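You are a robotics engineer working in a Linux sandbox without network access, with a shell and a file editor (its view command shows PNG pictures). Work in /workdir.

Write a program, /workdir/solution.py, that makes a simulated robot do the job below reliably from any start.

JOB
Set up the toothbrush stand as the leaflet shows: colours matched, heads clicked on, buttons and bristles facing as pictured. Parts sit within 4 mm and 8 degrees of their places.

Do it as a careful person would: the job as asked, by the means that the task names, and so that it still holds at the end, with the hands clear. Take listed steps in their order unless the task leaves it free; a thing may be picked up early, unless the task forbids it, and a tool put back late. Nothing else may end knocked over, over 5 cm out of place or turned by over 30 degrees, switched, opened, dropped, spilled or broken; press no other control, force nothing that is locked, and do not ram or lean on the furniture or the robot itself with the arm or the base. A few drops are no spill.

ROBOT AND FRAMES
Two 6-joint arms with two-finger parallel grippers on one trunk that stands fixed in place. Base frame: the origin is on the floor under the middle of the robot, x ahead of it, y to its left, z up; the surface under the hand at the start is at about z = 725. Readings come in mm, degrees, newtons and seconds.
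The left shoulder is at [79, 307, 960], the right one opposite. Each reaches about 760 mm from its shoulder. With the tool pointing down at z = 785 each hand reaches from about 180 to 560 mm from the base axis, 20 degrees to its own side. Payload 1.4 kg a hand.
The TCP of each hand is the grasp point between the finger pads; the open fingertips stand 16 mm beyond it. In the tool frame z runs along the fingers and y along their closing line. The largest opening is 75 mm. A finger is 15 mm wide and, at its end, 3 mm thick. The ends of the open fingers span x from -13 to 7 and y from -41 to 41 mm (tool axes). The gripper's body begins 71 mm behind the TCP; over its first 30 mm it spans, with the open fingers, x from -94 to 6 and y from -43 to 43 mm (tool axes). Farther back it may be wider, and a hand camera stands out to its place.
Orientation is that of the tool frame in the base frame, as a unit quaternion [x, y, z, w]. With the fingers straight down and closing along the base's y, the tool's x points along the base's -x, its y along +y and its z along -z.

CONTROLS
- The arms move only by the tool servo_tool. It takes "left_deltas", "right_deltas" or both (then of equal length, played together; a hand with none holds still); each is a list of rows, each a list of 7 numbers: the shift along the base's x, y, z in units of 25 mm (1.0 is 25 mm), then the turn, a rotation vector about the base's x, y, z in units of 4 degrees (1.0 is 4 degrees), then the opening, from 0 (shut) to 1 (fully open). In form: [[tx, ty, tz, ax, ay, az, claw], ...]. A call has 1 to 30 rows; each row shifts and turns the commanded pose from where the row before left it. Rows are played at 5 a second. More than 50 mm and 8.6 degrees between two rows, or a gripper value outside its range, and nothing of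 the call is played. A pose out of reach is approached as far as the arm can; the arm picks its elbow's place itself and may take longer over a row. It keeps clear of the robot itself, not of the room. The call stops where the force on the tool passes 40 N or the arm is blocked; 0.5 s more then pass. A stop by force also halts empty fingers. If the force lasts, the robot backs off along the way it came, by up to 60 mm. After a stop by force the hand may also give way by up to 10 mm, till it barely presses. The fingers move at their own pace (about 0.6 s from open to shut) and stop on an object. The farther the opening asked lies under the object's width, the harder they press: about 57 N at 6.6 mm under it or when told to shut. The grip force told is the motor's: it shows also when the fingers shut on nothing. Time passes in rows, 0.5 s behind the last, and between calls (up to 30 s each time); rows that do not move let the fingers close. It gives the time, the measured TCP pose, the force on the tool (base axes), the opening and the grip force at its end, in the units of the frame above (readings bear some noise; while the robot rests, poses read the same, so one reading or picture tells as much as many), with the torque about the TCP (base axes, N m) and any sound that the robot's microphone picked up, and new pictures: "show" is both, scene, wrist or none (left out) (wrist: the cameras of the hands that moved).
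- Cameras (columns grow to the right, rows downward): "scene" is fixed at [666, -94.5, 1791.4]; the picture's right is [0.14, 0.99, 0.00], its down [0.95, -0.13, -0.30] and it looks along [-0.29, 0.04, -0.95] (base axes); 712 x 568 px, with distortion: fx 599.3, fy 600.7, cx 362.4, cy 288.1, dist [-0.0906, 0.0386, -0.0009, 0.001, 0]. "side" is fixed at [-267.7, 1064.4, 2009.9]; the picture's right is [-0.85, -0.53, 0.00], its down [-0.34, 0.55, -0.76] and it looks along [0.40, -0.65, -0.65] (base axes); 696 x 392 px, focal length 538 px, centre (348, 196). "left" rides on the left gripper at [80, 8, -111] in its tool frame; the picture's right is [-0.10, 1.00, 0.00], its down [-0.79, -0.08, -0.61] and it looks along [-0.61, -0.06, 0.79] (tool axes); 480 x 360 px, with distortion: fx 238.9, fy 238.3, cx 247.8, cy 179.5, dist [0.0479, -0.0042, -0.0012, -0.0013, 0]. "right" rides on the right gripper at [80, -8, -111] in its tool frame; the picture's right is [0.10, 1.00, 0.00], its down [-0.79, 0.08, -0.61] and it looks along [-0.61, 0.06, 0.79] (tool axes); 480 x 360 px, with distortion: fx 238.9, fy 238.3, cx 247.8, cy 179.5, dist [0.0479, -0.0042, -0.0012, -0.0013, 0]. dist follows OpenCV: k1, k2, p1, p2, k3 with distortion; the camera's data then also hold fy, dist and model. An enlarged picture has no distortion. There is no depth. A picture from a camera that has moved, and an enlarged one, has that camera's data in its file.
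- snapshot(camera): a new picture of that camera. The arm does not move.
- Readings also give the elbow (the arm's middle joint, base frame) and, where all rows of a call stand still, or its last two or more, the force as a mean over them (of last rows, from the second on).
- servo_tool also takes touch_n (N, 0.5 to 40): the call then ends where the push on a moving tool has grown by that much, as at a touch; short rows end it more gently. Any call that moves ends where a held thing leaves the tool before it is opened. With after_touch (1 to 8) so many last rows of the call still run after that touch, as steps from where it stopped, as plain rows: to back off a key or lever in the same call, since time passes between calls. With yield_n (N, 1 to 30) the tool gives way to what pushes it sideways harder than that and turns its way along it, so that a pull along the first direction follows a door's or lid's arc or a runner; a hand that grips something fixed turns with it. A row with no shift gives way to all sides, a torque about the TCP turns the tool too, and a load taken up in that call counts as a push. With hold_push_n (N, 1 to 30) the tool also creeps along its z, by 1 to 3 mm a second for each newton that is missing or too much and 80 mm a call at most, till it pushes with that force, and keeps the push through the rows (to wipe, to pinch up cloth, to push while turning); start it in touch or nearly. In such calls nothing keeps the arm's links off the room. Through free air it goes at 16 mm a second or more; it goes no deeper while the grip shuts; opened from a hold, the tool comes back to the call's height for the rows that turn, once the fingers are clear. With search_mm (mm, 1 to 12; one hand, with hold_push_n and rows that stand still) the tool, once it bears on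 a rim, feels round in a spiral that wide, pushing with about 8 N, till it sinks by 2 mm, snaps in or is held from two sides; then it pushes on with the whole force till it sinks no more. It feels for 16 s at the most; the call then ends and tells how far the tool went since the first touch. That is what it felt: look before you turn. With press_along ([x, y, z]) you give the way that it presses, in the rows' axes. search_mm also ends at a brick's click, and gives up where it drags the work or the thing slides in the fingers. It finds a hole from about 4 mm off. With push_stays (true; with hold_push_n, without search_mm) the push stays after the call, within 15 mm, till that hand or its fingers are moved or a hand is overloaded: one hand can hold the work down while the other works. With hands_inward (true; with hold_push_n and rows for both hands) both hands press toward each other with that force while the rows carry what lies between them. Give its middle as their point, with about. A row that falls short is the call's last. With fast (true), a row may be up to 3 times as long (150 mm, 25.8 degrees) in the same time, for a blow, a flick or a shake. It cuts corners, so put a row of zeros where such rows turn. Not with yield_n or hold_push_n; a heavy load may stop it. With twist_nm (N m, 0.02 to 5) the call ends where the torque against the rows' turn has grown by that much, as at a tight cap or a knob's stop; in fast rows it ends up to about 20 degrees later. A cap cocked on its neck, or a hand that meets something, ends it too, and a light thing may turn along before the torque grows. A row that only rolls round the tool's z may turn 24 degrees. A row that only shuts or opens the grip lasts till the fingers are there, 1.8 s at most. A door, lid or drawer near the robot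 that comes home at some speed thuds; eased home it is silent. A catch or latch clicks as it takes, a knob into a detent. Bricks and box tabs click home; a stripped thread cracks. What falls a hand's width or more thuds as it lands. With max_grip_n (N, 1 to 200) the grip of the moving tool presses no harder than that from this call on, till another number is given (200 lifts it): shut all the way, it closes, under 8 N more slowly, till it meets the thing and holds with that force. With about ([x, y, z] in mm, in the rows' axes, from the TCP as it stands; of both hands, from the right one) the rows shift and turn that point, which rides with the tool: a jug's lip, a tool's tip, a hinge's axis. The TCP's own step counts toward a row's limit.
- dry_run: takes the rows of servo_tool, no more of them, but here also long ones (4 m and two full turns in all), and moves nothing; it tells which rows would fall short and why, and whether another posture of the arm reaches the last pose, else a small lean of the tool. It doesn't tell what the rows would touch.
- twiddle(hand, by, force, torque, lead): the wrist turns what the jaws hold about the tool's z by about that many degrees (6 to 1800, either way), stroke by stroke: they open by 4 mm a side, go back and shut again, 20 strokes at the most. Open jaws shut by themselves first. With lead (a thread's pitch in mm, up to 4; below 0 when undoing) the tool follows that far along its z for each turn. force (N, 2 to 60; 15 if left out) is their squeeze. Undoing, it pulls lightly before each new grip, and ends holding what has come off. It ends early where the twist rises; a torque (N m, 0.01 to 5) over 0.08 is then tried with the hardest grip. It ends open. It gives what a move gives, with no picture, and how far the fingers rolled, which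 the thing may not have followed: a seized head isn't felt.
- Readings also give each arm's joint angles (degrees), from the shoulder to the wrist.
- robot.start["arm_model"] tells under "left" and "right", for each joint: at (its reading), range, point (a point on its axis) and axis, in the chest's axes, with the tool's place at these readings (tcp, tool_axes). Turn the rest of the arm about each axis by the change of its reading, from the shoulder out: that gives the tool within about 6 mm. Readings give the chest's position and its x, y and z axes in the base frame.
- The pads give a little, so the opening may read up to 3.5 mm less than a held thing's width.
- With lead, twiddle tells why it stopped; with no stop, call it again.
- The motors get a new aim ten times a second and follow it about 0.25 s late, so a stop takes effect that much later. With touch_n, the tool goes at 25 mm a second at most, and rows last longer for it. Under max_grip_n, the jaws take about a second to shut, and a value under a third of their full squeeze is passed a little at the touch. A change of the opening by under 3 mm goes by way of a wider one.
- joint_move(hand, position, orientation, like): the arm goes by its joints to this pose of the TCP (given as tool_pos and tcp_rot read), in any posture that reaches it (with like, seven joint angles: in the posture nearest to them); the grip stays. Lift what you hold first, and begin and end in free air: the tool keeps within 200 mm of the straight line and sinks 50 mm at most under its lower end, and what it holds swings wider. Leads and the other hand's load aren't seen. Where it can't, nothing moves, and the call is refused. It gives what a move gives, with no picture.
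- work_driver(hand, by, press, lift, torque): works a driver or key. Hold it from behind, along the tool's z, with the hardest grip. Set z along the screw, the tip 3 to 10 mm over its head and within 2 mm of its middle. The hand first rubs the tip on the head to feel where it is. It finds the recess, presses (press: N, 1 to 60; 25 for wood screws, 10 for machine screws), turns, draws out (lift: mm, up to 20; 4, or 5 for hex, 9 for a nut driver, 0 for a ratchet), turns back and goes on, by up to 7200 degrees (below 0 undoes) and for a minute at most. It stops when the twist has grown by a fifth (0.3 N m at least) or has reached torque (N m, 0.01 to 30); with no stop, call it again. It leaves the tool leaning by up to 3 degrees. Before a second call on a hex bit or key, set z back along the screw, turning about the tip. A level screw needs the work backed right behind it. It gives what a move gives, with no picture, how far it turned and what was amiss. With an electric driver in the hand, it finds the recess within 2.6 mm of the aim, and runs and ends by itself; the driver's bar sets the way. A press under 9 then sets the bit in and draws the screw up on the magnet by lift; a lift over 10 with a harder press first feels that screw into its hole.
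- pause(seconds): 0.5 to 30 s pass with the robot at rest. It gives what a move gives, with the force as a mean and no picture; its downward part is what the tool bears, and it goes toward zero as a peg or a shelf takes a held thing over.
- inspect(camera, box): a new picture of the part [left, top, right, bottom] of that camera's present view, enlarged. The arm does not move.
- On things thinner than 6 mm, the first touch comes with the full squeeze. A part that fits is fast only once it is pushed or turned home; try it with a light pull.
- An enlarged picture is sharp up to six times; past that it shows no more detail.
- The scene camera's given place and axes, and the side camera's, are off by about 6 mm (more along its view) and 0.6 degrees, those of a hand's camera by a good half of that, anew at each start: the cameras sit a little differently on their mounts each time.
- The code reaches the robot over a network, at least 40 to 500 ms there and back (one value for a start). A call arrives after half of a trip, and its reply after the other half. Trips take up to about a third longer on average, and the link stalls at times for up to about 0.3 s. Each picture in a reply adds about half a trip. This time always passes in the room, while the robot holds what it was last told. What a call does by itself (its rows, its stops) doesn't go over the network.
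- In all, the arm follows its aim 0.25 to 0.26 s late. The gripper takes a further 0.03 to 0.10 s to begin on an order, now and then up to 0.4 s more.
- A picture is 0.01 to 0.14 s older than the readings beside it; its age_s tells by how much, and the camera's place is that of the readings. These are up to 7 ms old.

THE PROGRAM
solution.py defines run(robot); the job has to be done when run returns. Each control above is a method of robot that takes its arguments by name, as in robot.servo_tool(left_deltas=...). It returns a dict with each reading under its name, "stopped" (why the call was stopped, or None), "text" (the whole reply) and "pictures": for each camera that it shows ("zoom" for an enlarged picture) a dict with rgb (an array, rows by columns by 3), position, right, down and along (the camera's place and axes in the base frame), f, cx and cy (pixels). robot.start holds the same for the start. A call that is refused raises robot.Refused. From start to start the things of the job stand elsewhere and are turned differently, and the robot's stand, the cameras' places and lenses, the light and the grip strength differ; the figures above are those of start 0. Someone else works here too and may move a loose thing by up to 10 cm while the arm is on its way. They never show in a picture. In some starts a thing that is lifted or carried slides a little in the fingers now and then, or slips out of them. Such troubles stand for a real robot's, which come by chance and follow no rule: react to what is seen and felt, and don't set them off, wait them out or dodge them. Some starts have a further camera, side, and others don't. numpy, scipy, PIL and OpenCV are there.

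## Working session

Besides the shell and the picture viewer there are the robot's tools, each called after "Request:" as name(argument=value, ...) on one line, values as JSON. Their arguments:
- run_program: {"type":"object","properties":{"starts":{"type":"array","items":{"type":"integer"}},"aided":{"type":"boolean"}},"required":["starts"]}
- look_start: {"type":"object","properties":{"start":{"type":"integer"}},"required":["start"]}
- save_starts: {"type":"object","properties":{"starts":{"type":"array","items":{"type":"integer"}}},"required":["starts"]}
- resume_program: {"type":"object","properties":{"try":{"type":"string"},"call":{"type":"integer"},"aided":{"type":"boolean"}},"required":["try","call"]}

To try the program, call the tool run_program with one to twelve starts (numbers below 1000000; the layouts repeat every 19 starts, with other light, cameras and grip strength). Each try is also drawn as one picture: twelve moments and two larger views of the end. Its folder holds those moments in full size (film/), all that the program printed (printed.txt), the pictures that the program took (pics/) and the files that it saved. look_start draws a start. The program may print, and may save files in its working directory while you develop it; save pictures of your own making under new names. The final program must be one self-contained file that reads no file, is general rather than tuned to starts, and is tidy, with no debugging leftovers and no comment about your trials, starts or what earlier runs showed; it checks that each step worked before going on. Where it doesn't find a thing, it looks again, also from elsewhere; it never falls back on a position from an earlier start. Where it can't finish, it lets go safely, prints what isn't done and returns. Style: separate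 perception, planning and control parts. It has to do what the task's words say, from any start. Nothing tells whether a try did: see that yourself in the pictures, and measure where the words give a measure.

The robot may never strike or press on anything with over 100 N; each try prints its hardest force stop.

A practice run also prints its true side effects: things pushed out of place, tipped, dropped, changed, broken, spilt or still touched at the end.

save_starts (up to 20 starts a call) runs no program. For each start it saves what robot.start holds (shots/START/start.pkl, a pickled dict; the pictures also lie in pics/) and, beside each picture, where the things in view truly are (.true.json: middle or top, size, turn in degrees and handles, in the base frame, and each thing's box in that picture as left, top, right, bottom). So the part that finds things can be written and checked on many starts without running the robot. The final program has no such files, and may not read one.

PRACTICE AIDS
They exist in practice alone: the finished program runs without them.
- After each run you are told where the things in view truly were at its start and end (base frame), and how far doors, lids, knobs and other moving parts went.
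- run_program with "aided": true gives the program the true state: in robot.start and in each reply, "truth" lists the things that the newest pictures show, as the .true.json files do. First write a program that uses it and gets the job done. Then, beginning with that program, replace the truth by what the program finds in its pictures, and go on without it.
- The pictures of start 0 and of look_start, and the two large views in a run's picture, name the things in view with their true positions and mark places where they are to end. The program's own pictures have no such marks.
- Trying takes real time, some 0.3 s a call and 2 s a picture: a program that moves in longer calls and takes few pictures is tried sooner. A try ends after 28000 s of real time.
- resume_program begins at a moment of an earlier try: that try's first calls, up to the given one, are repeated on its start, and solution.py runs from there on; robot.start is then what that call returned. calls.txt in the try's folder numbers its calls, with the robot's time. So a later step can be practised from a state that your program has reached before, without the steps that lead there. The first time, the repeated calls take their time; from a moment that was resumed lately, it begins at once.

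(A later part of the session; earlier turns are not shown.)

View /workdir/tmp/m0.png

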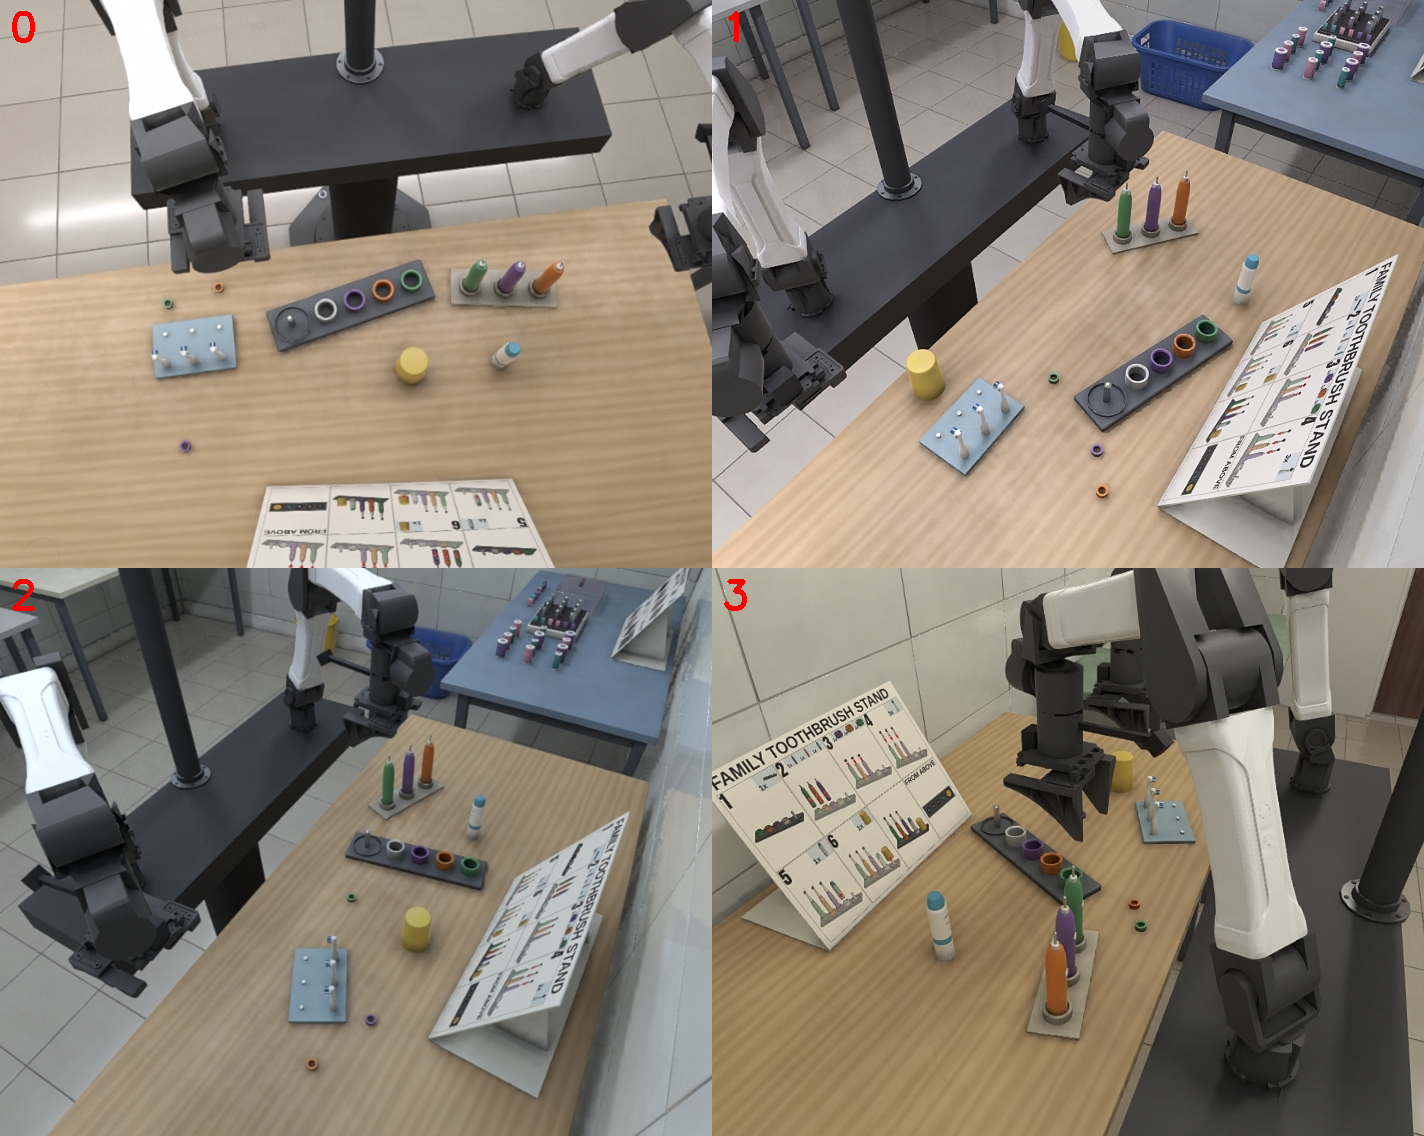

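View /workdir/tmp/m1.png

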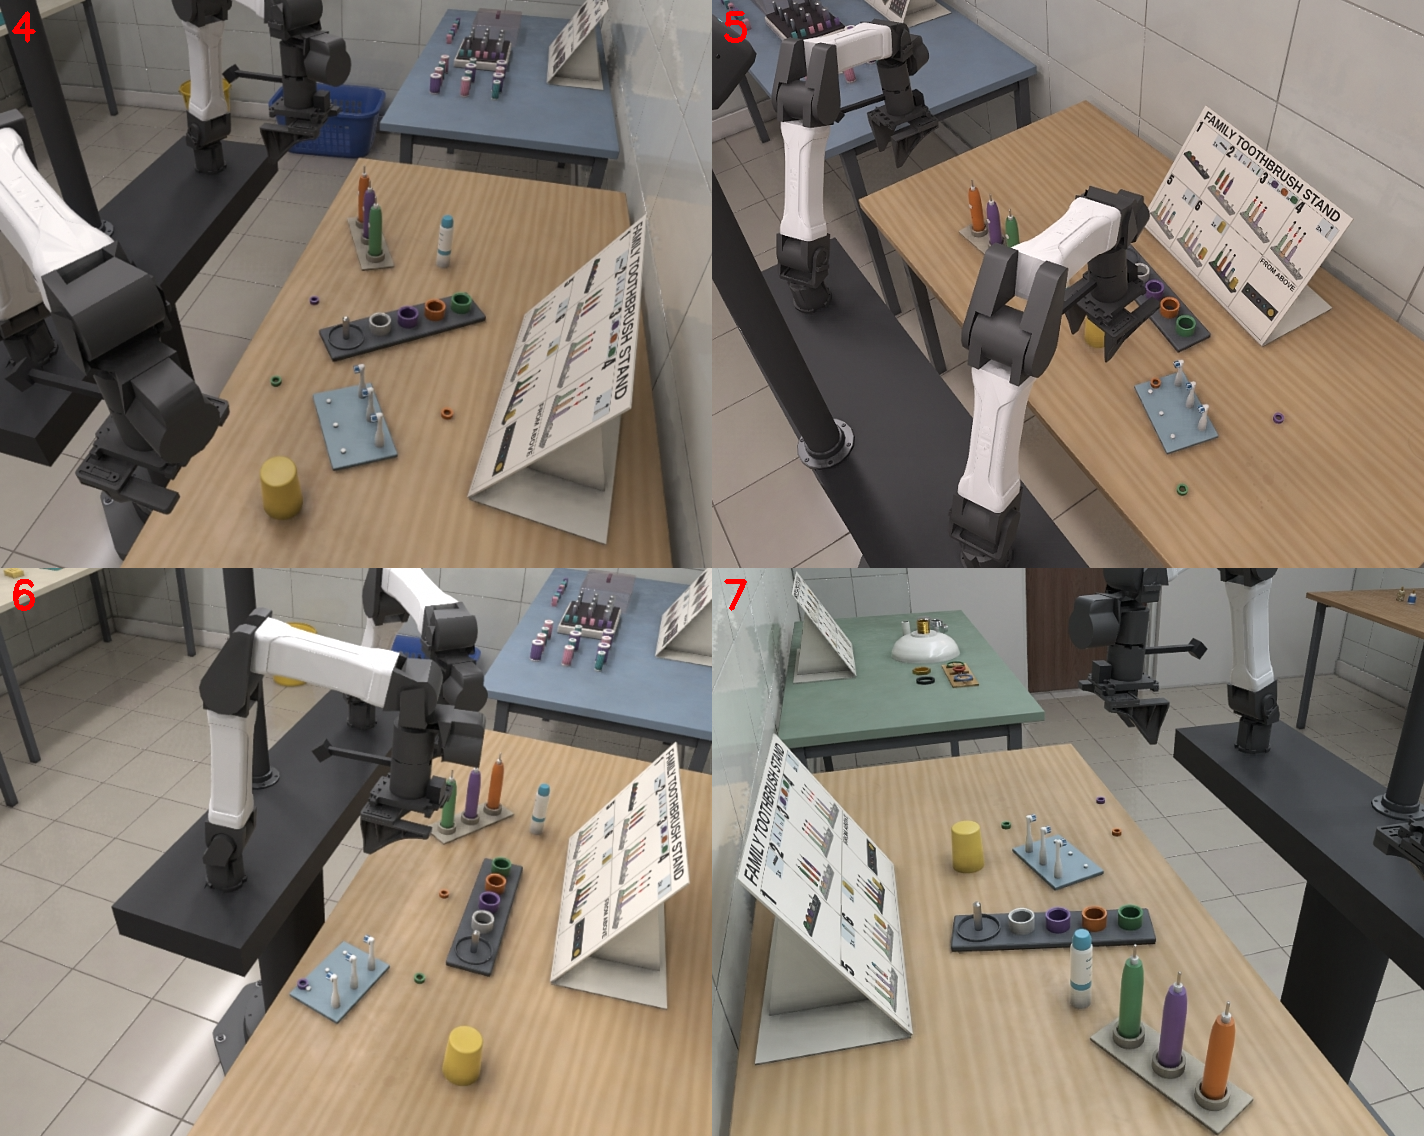

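View /workdir/tmp/m2.png

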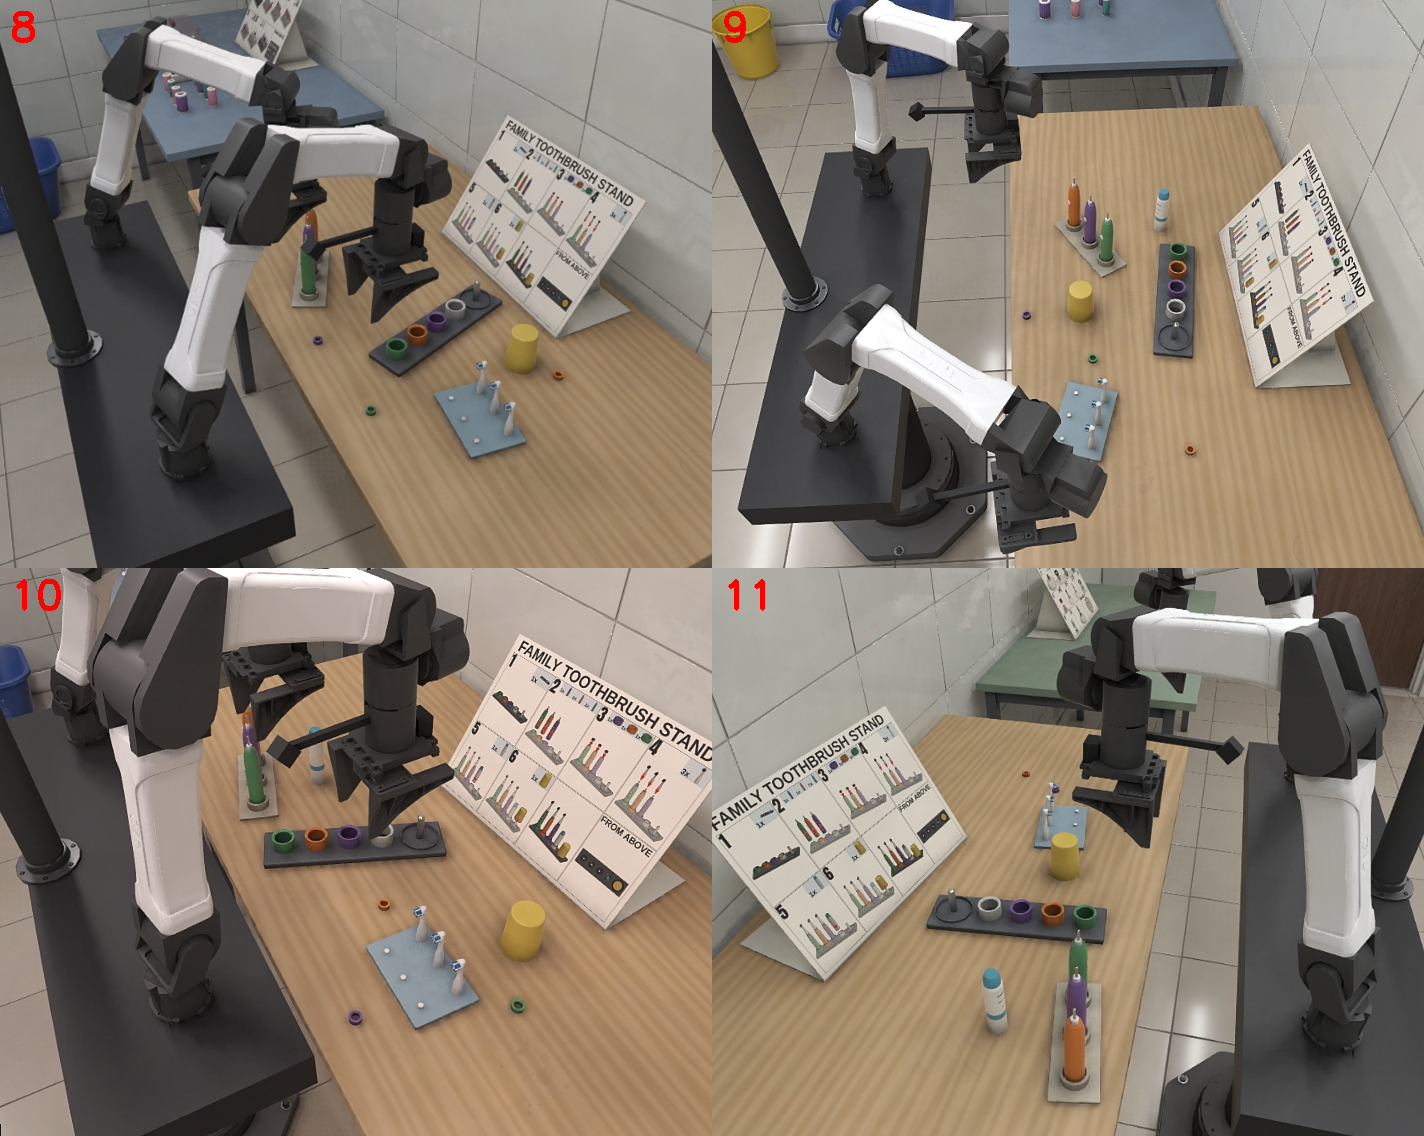

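View /workdir/tmp/m3.png

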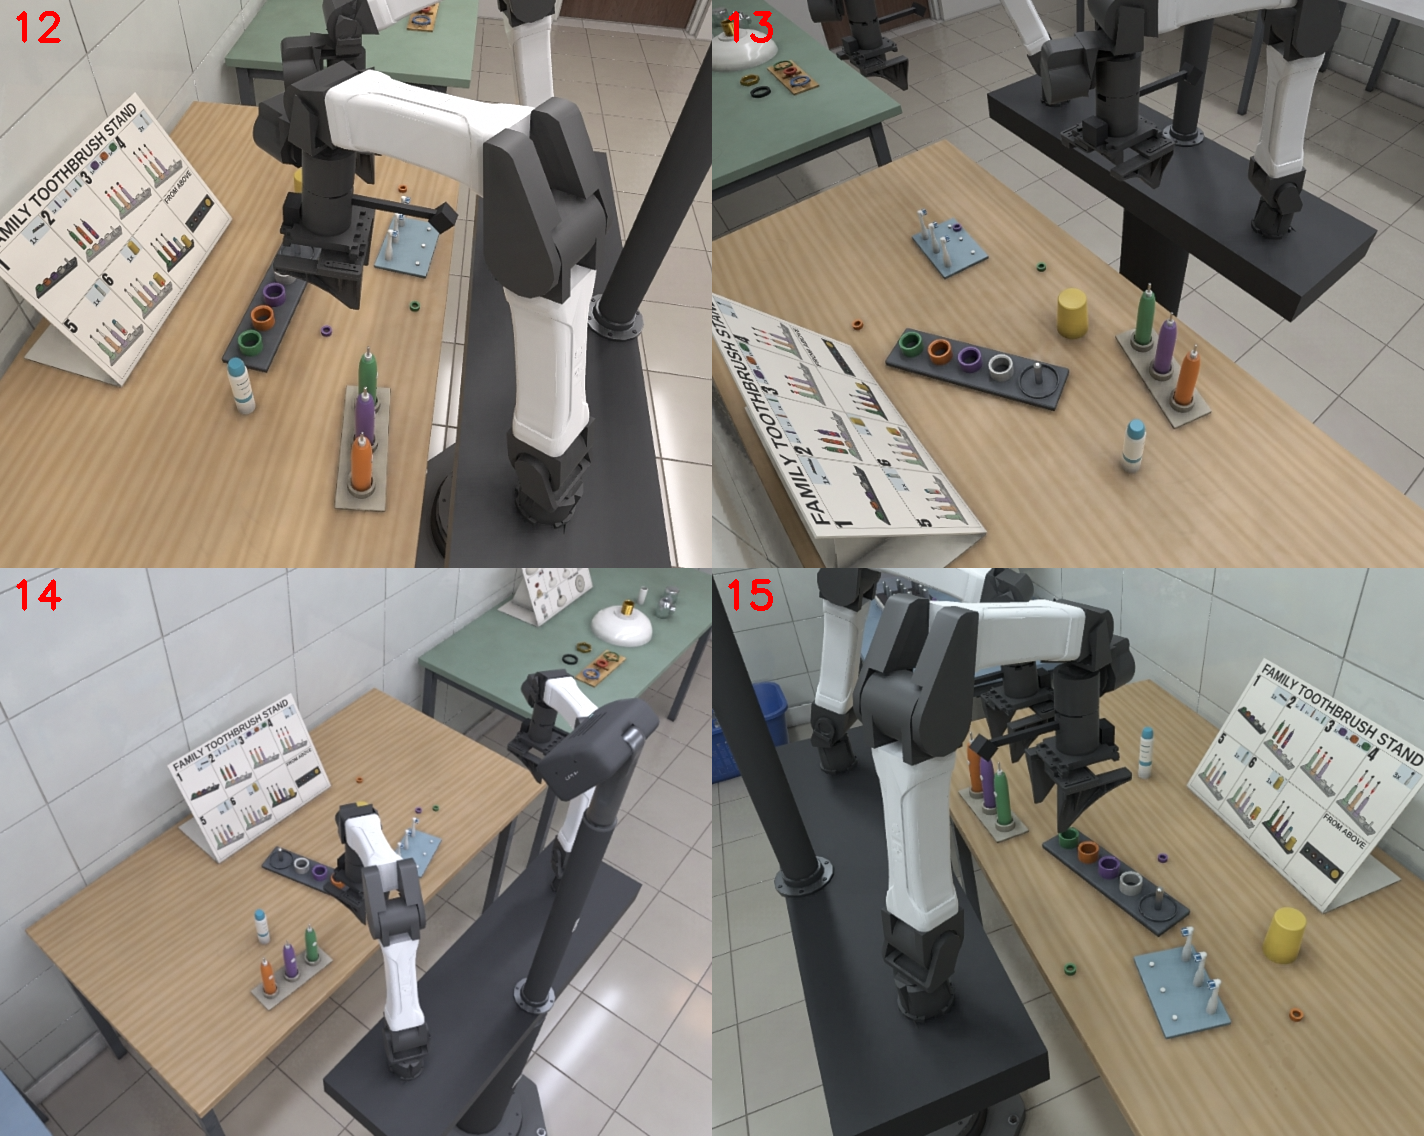

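View /workdir/tmp/m4.png

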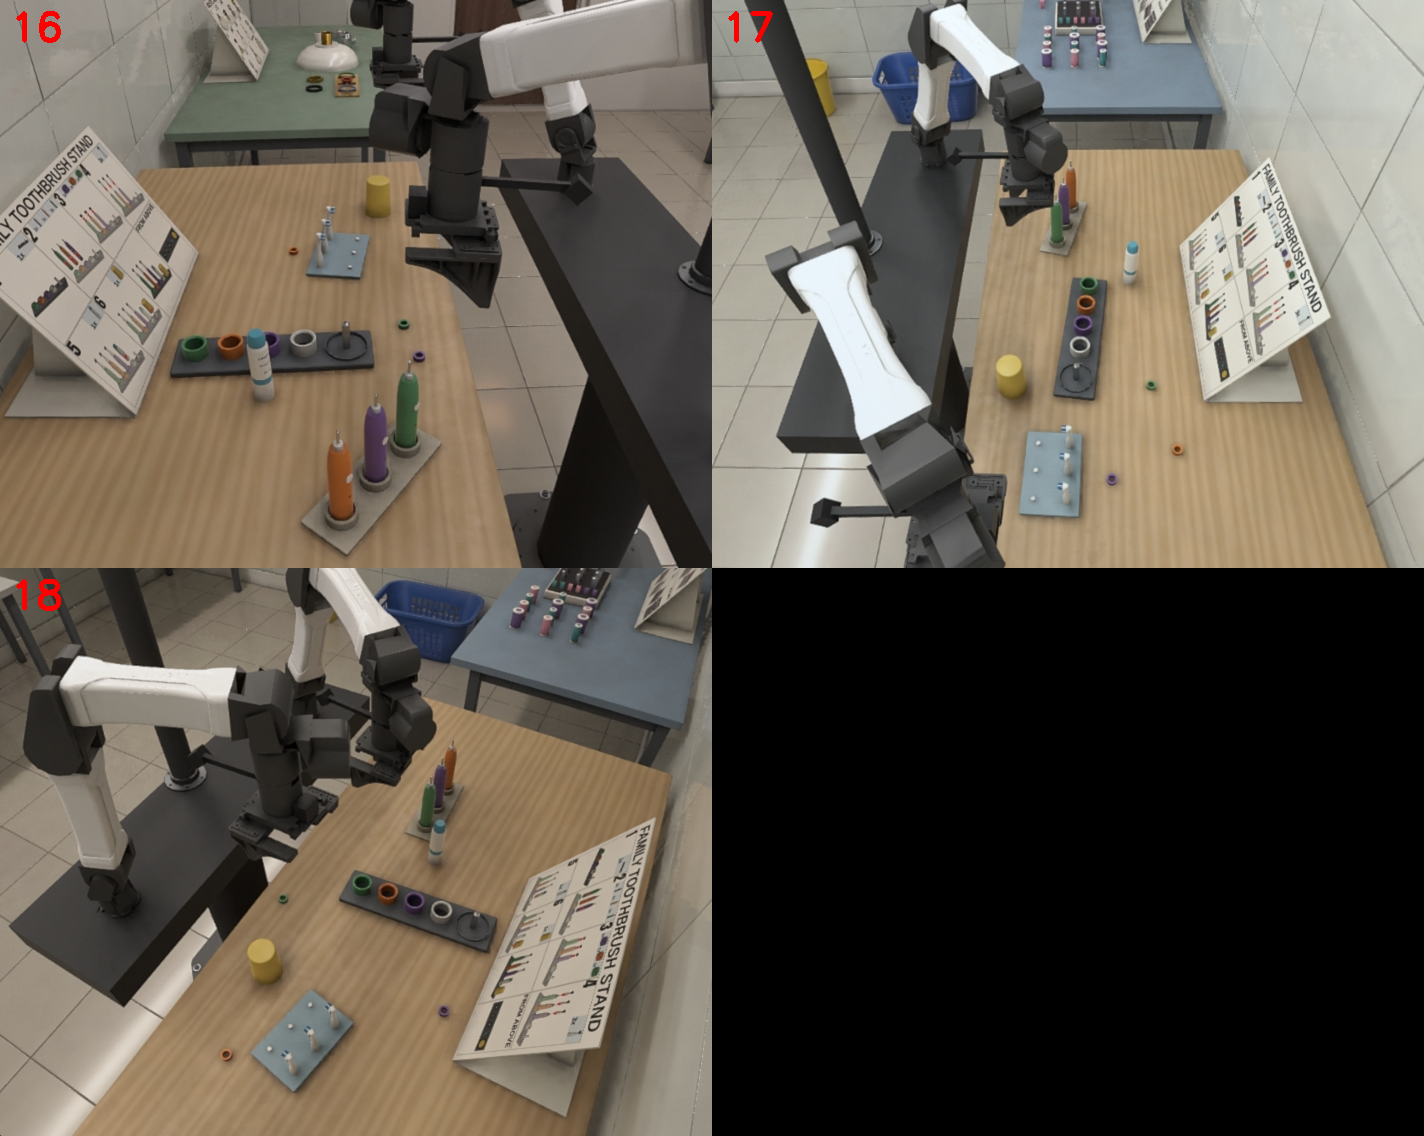

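```bash
cd /workdir; cat > solution.py <<'E'
import numpy as np
from PIL import Image
def run(robot):
    boxes=[[440,60,712,370],[490,80,600,190],[560,110,670,220],[600,160,712,270],[440,150,550,260],[500,200,610,310],[560,230,670,350]]
    for i,b in enumerate(boxes):
        r=robot.inspect(camera='scene',box=b)
        p=r['pictures']['zoom']
        print(r['text'], {k:v for k,v in p.items() if k!='rgb'}, p['rgb'].shape)
        Image.fromarray(p['rgb']).save(f'leaf{i}.png')
    boxes=[[250,215,460,305],[360,330,490,470],[225,130,340,260]]
    for i,b in enumerate(boxes):
        r=robot.inspect(camera='scene',box=b)
        p=r['pictures']['zoom']
        Image.fromarray(p['rgb']).save(f'obj{i}.png')
E
```

```text
(no output)
```

Request:
run_program(starts=[10])

```text
start 10: the program ran to its end; ended at 9 s after 10 calls; force stops 0; side effects: none; picture: runs/002_start10/film.png
truly, at the start (base frame, mm): toothbrush stand middle [405.0, -48.0, 755.0], turned -22.0 degrees; toothbrush handle middle [299.0, 127.0, 805.0], turned -108.0 degrees; marker ring middle [456.0, -432.0, 729.0], turned 63.0 degrees; toothbrush handle middle [340.0, 251.0, 805.0], turned -108.0 degrees; marker ring middle [385.0, -189.0, 729.0], turned -85.0 degrees; toothbrush handle middle [319.0, 189.0, 805.0], turned -108.0 degrees; marker ring middle [255.0, -344.0, 729.0], turned 138.0 degrees; toothpaste dispenser middle [428.0, 146.0, 783.0], turned -130.0 degrees; rinsing beaker middle [522.0, -350.0, 763.0], turned -93.0 degrees; brush head middle [396.0, -275.0, 768.0], turned -92.0 degrees; brush head middle [394.0, -325.0, 768.0], turned -92.0 degrees; brush head middle [392.0, -375.0, 768.0], turned -92.0 degrees; brush head rack middle [369.0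, -324.0, 736.0], turned -92.0 degrees; handle holder middle [319.0, 189.0, 735.0], turned -108.0 degrees; leaflet middle [735.0, -174.0, 858.0], turned -86.0 degrees
truly, at the end (base frame, mm): toothbrush stand middle [405.0, -48.0, 755.0], turned -22.0 degrees; toothbrush handle middle [299.0, 127.0, 805.0], turned -108.0 degrees; marker ring middle [456.0, -432.0, 729.0], turned 63.0 degrees; toothbrush handle middle [340.0, 251.0, 805.0], turned -108.0 degrees; marker ring middle [385.0, -189.0, 729.0], turned -85.0 degrees; toothbrush handle middle [319.0, 189.0, 805.0], turned -108.0 degrees; marker ring middle [255.0, -344.0, 729.0], turned 138.0 degrees; toothpaste dispenser middle [428.0, 146.0, 783.0], turned -130.0 degrees; rinsing beaker middle [522.0, -350.0, 763.0], turned -93.0 degrees; brush head middle [396.0, -275.0, 768.0], turned -92.0 degrees; brush head middle [394.0, -325.0, 768.0], turned -92.0 degrees; brush head middle [392.0, -375.0, 768.0], turned -92.0 degrees; brush head rack middle [369.0, -324.0, 736.0], turned -92.0 degrees; handle holder middle [319.0, 189.0, 735.0], turned -108.0 degrees; leaflet middle [735.0, -174.0, 858.0], turned -86.0 degrees
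1.79 times; it has an f, cx and cy of its own {'position': array([  68.8, -723.4, 1444.3]), 'right': array([ 0.8855, -0.4647,  0.    ]), 'down': array([-0.3285, -0.626 , -0.7072]), 'along': array([ 0.3286,  0.6263, -0.707 ]), 'f': 1102.8, 'cx': 35.1, 'cy': 420.4, 'age_s': 0.074} (571, 712, 3)
5.03 times; it has an f, cx and cy of its own {'position': array([  68.8, -723.4, 1444.3]), 'right': array([ 0.8855, -0.4647,  0.    ]), 'down': array([-0.3285, -0.626 , -0.7072]), 'along': array([ 0.3286,  0.6263, -0.707 ]), 'f': 3102.8, 'cx': -576.4, 'cy': 1065.7, 'age_s': 0.062} (571, 712, 3)
5.02 times; it has an f, cx and cy of its own {'position': array([  68.8, -723.4, 1444.3]), 'right': array([ 0.8855, -0.4647,  0.    ]), 'down': array([-0.3285, -0.626 , -0.7072]), 'along': array([ 0.3286,  0.6263, -0.707 ]), 'f': 3098.2, 'cx': -937.0, 'cy': 915.1, 'age_s': 0.057} (571, 712, 3)
5.05 times; it has an f, cx and cy of its own {'position': array([  68.8, -723.4, 1444.3]), 'right': array([ 0.8855, -0.4647,  0.    ]), 'down': array([-0.3285, -0.626 , -0.7072]), 'along': array([ 0.3286,  0.6263, -0.707 ]), 'f': 3114.5, 'cx': -1158.3, 'cy': 662.5, 'age_s': 0.089} (571, 712, 3)
5.13 times; it has an f, cx and cy of its own {'position': array([  68.8, -723.4, 1444.3]), 'right': array([ 0.8855, -0.4647,  0.    ]), 'down': array([-0.3285, -0.626 , -0.7072]), 'along': array([ 0.3286,  0.6263, -0.707 ]), 'f': 3164.6, 'cx': -330.0, 'cy': 714.7, 'age_s': 0.071} (571, 712, 3)
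5.13 times; it has an f, cx and cy of its own {'position': array([  68.8, -723.4, 1444.3]), 'right': array([ 0.8855, -0.4647,  0.    ]), 'down': array([-0.3285, -0.626 , -0.7072]), 'along': array([ 0.3286,  0.6263, -0.707 ]), 'f': 3162.2, 'cx': -642.0, 'cy': 456.7, 'age_s': 0.076} (571, 712, 3)
4.67 times; it has an f, cx and cy of its own {'position': array([  68.8, -723.4, 1444.3]), 'right': array([ 0.8855, -0.4647,  0.    ]), 'down': array([-0.3285, -0.626 , -0.7072]), 'along': array([ 0.3286,  0.6263, -0.707 ]), 'f': 2880.0, 'cx': -842.4, 'cy': 275.4, 'age_s': 0.085} (571, 712, 3)
```

```bash
cd /workdir; ls -R runs/002_start10; cat runs/002_start10/calls.txt
```

```text
runs/002_start10:
calls.txt
film
film.png
leaf0.png
leaf1.png
leaf2.png
leaf3.png
leaf4.png
leaf5.png
leaf6.png
obj0.png
obj1.png
obj2.png
pics
printed.txt
solution.py

runs/002_start10/film:
00_0s.png
01_0s.png
02_0s.png
03_6s.png
04_6s.png
05_6s.png
06_6s.png
07_6s.png
08_6s.png
09_9s.png
10_9s.png
11_9s.png

runs/002_start10/pics:
000_left.json
000_left.png
000_right.json
000_right.png
000_scene.json
000_scene.png
000_side.json
000_side.png
001_zoom.json
001_zoom.png
002_zoom.json
002_zoom.png
003_zoom.json
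003_zoom.png
004_zoom.json
004_zoom.png
005_zoom.json
005_zoom.png
006_zoom.json
006_zoom.png
007_zoom.json
007_zoom.png
009_zoom.json
009_zoom.png
010_zoom.json
010_zoom.png
011_zoom.json
011_zoom.png
1 0.3 s inspect
2 1.3 s inspect
3 2.2 s inspect
4 3.1 s inspect
5 4.0 s inspect
6 4.9 s inspect
7 5.9 s inspect
8 7.0 s inspect
9 7.9 s inspect
10 8.9 s inspect
```

View /workdir/runs/002_start10/leaf0.png

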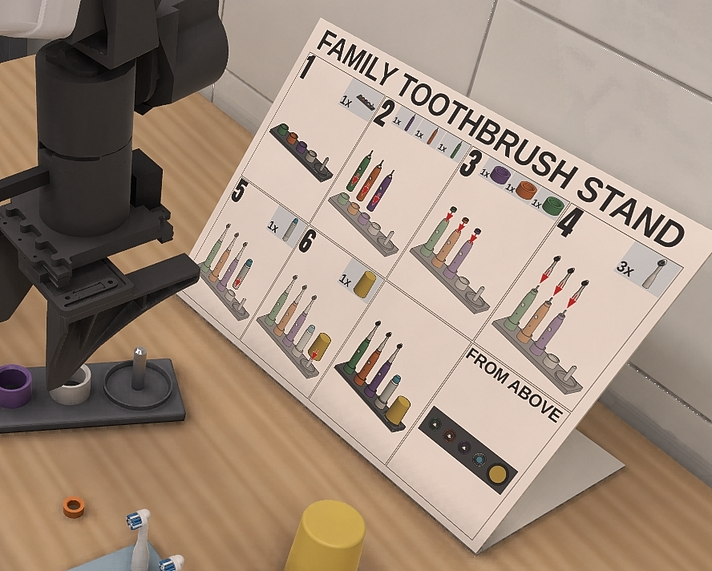

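```bash
cd /workdir; cat > tmp/tile.py <<'E'
import sys, numpy as np
from PIL import Image
def tile(files,out,cols=2,scale=1.0):
    ims=[Image.open(f).convert('RGB') if isinstance(f,str) else Image.fromarray(f) for f in files]
    if scale!=1: ims=[i.resize((int(i.width*scale),int(i.height*scale)),Image.LANCZOS) for i in ims]
    w=max(i.width for i in ims);h=max(i.height for i in ims)
    rows=(len(ims)+cols-1)//cols
    o=Image.new('RGB',(w*cols,h*rows))
    for k,i in enumerate(ims): o.paste(i,((k%cols)*w,(k//cols)*h))
    o.save(out)
if __name__=='__main__':
    tile(sys.argv[4:],sys.argv[1],int(sys.argv[2]),float(sys.argv[3]))
E
R=runs/002_start10; python3 tmp/tile.py tmp/a.png 2 1 $R/leaf{1,2,3,4}.png;  python3 tmp/tile.py tmp/b.png 2 1 $R/leaf{5,6}.png $R/obj{0,1}.png
```

```text
(no output)
```

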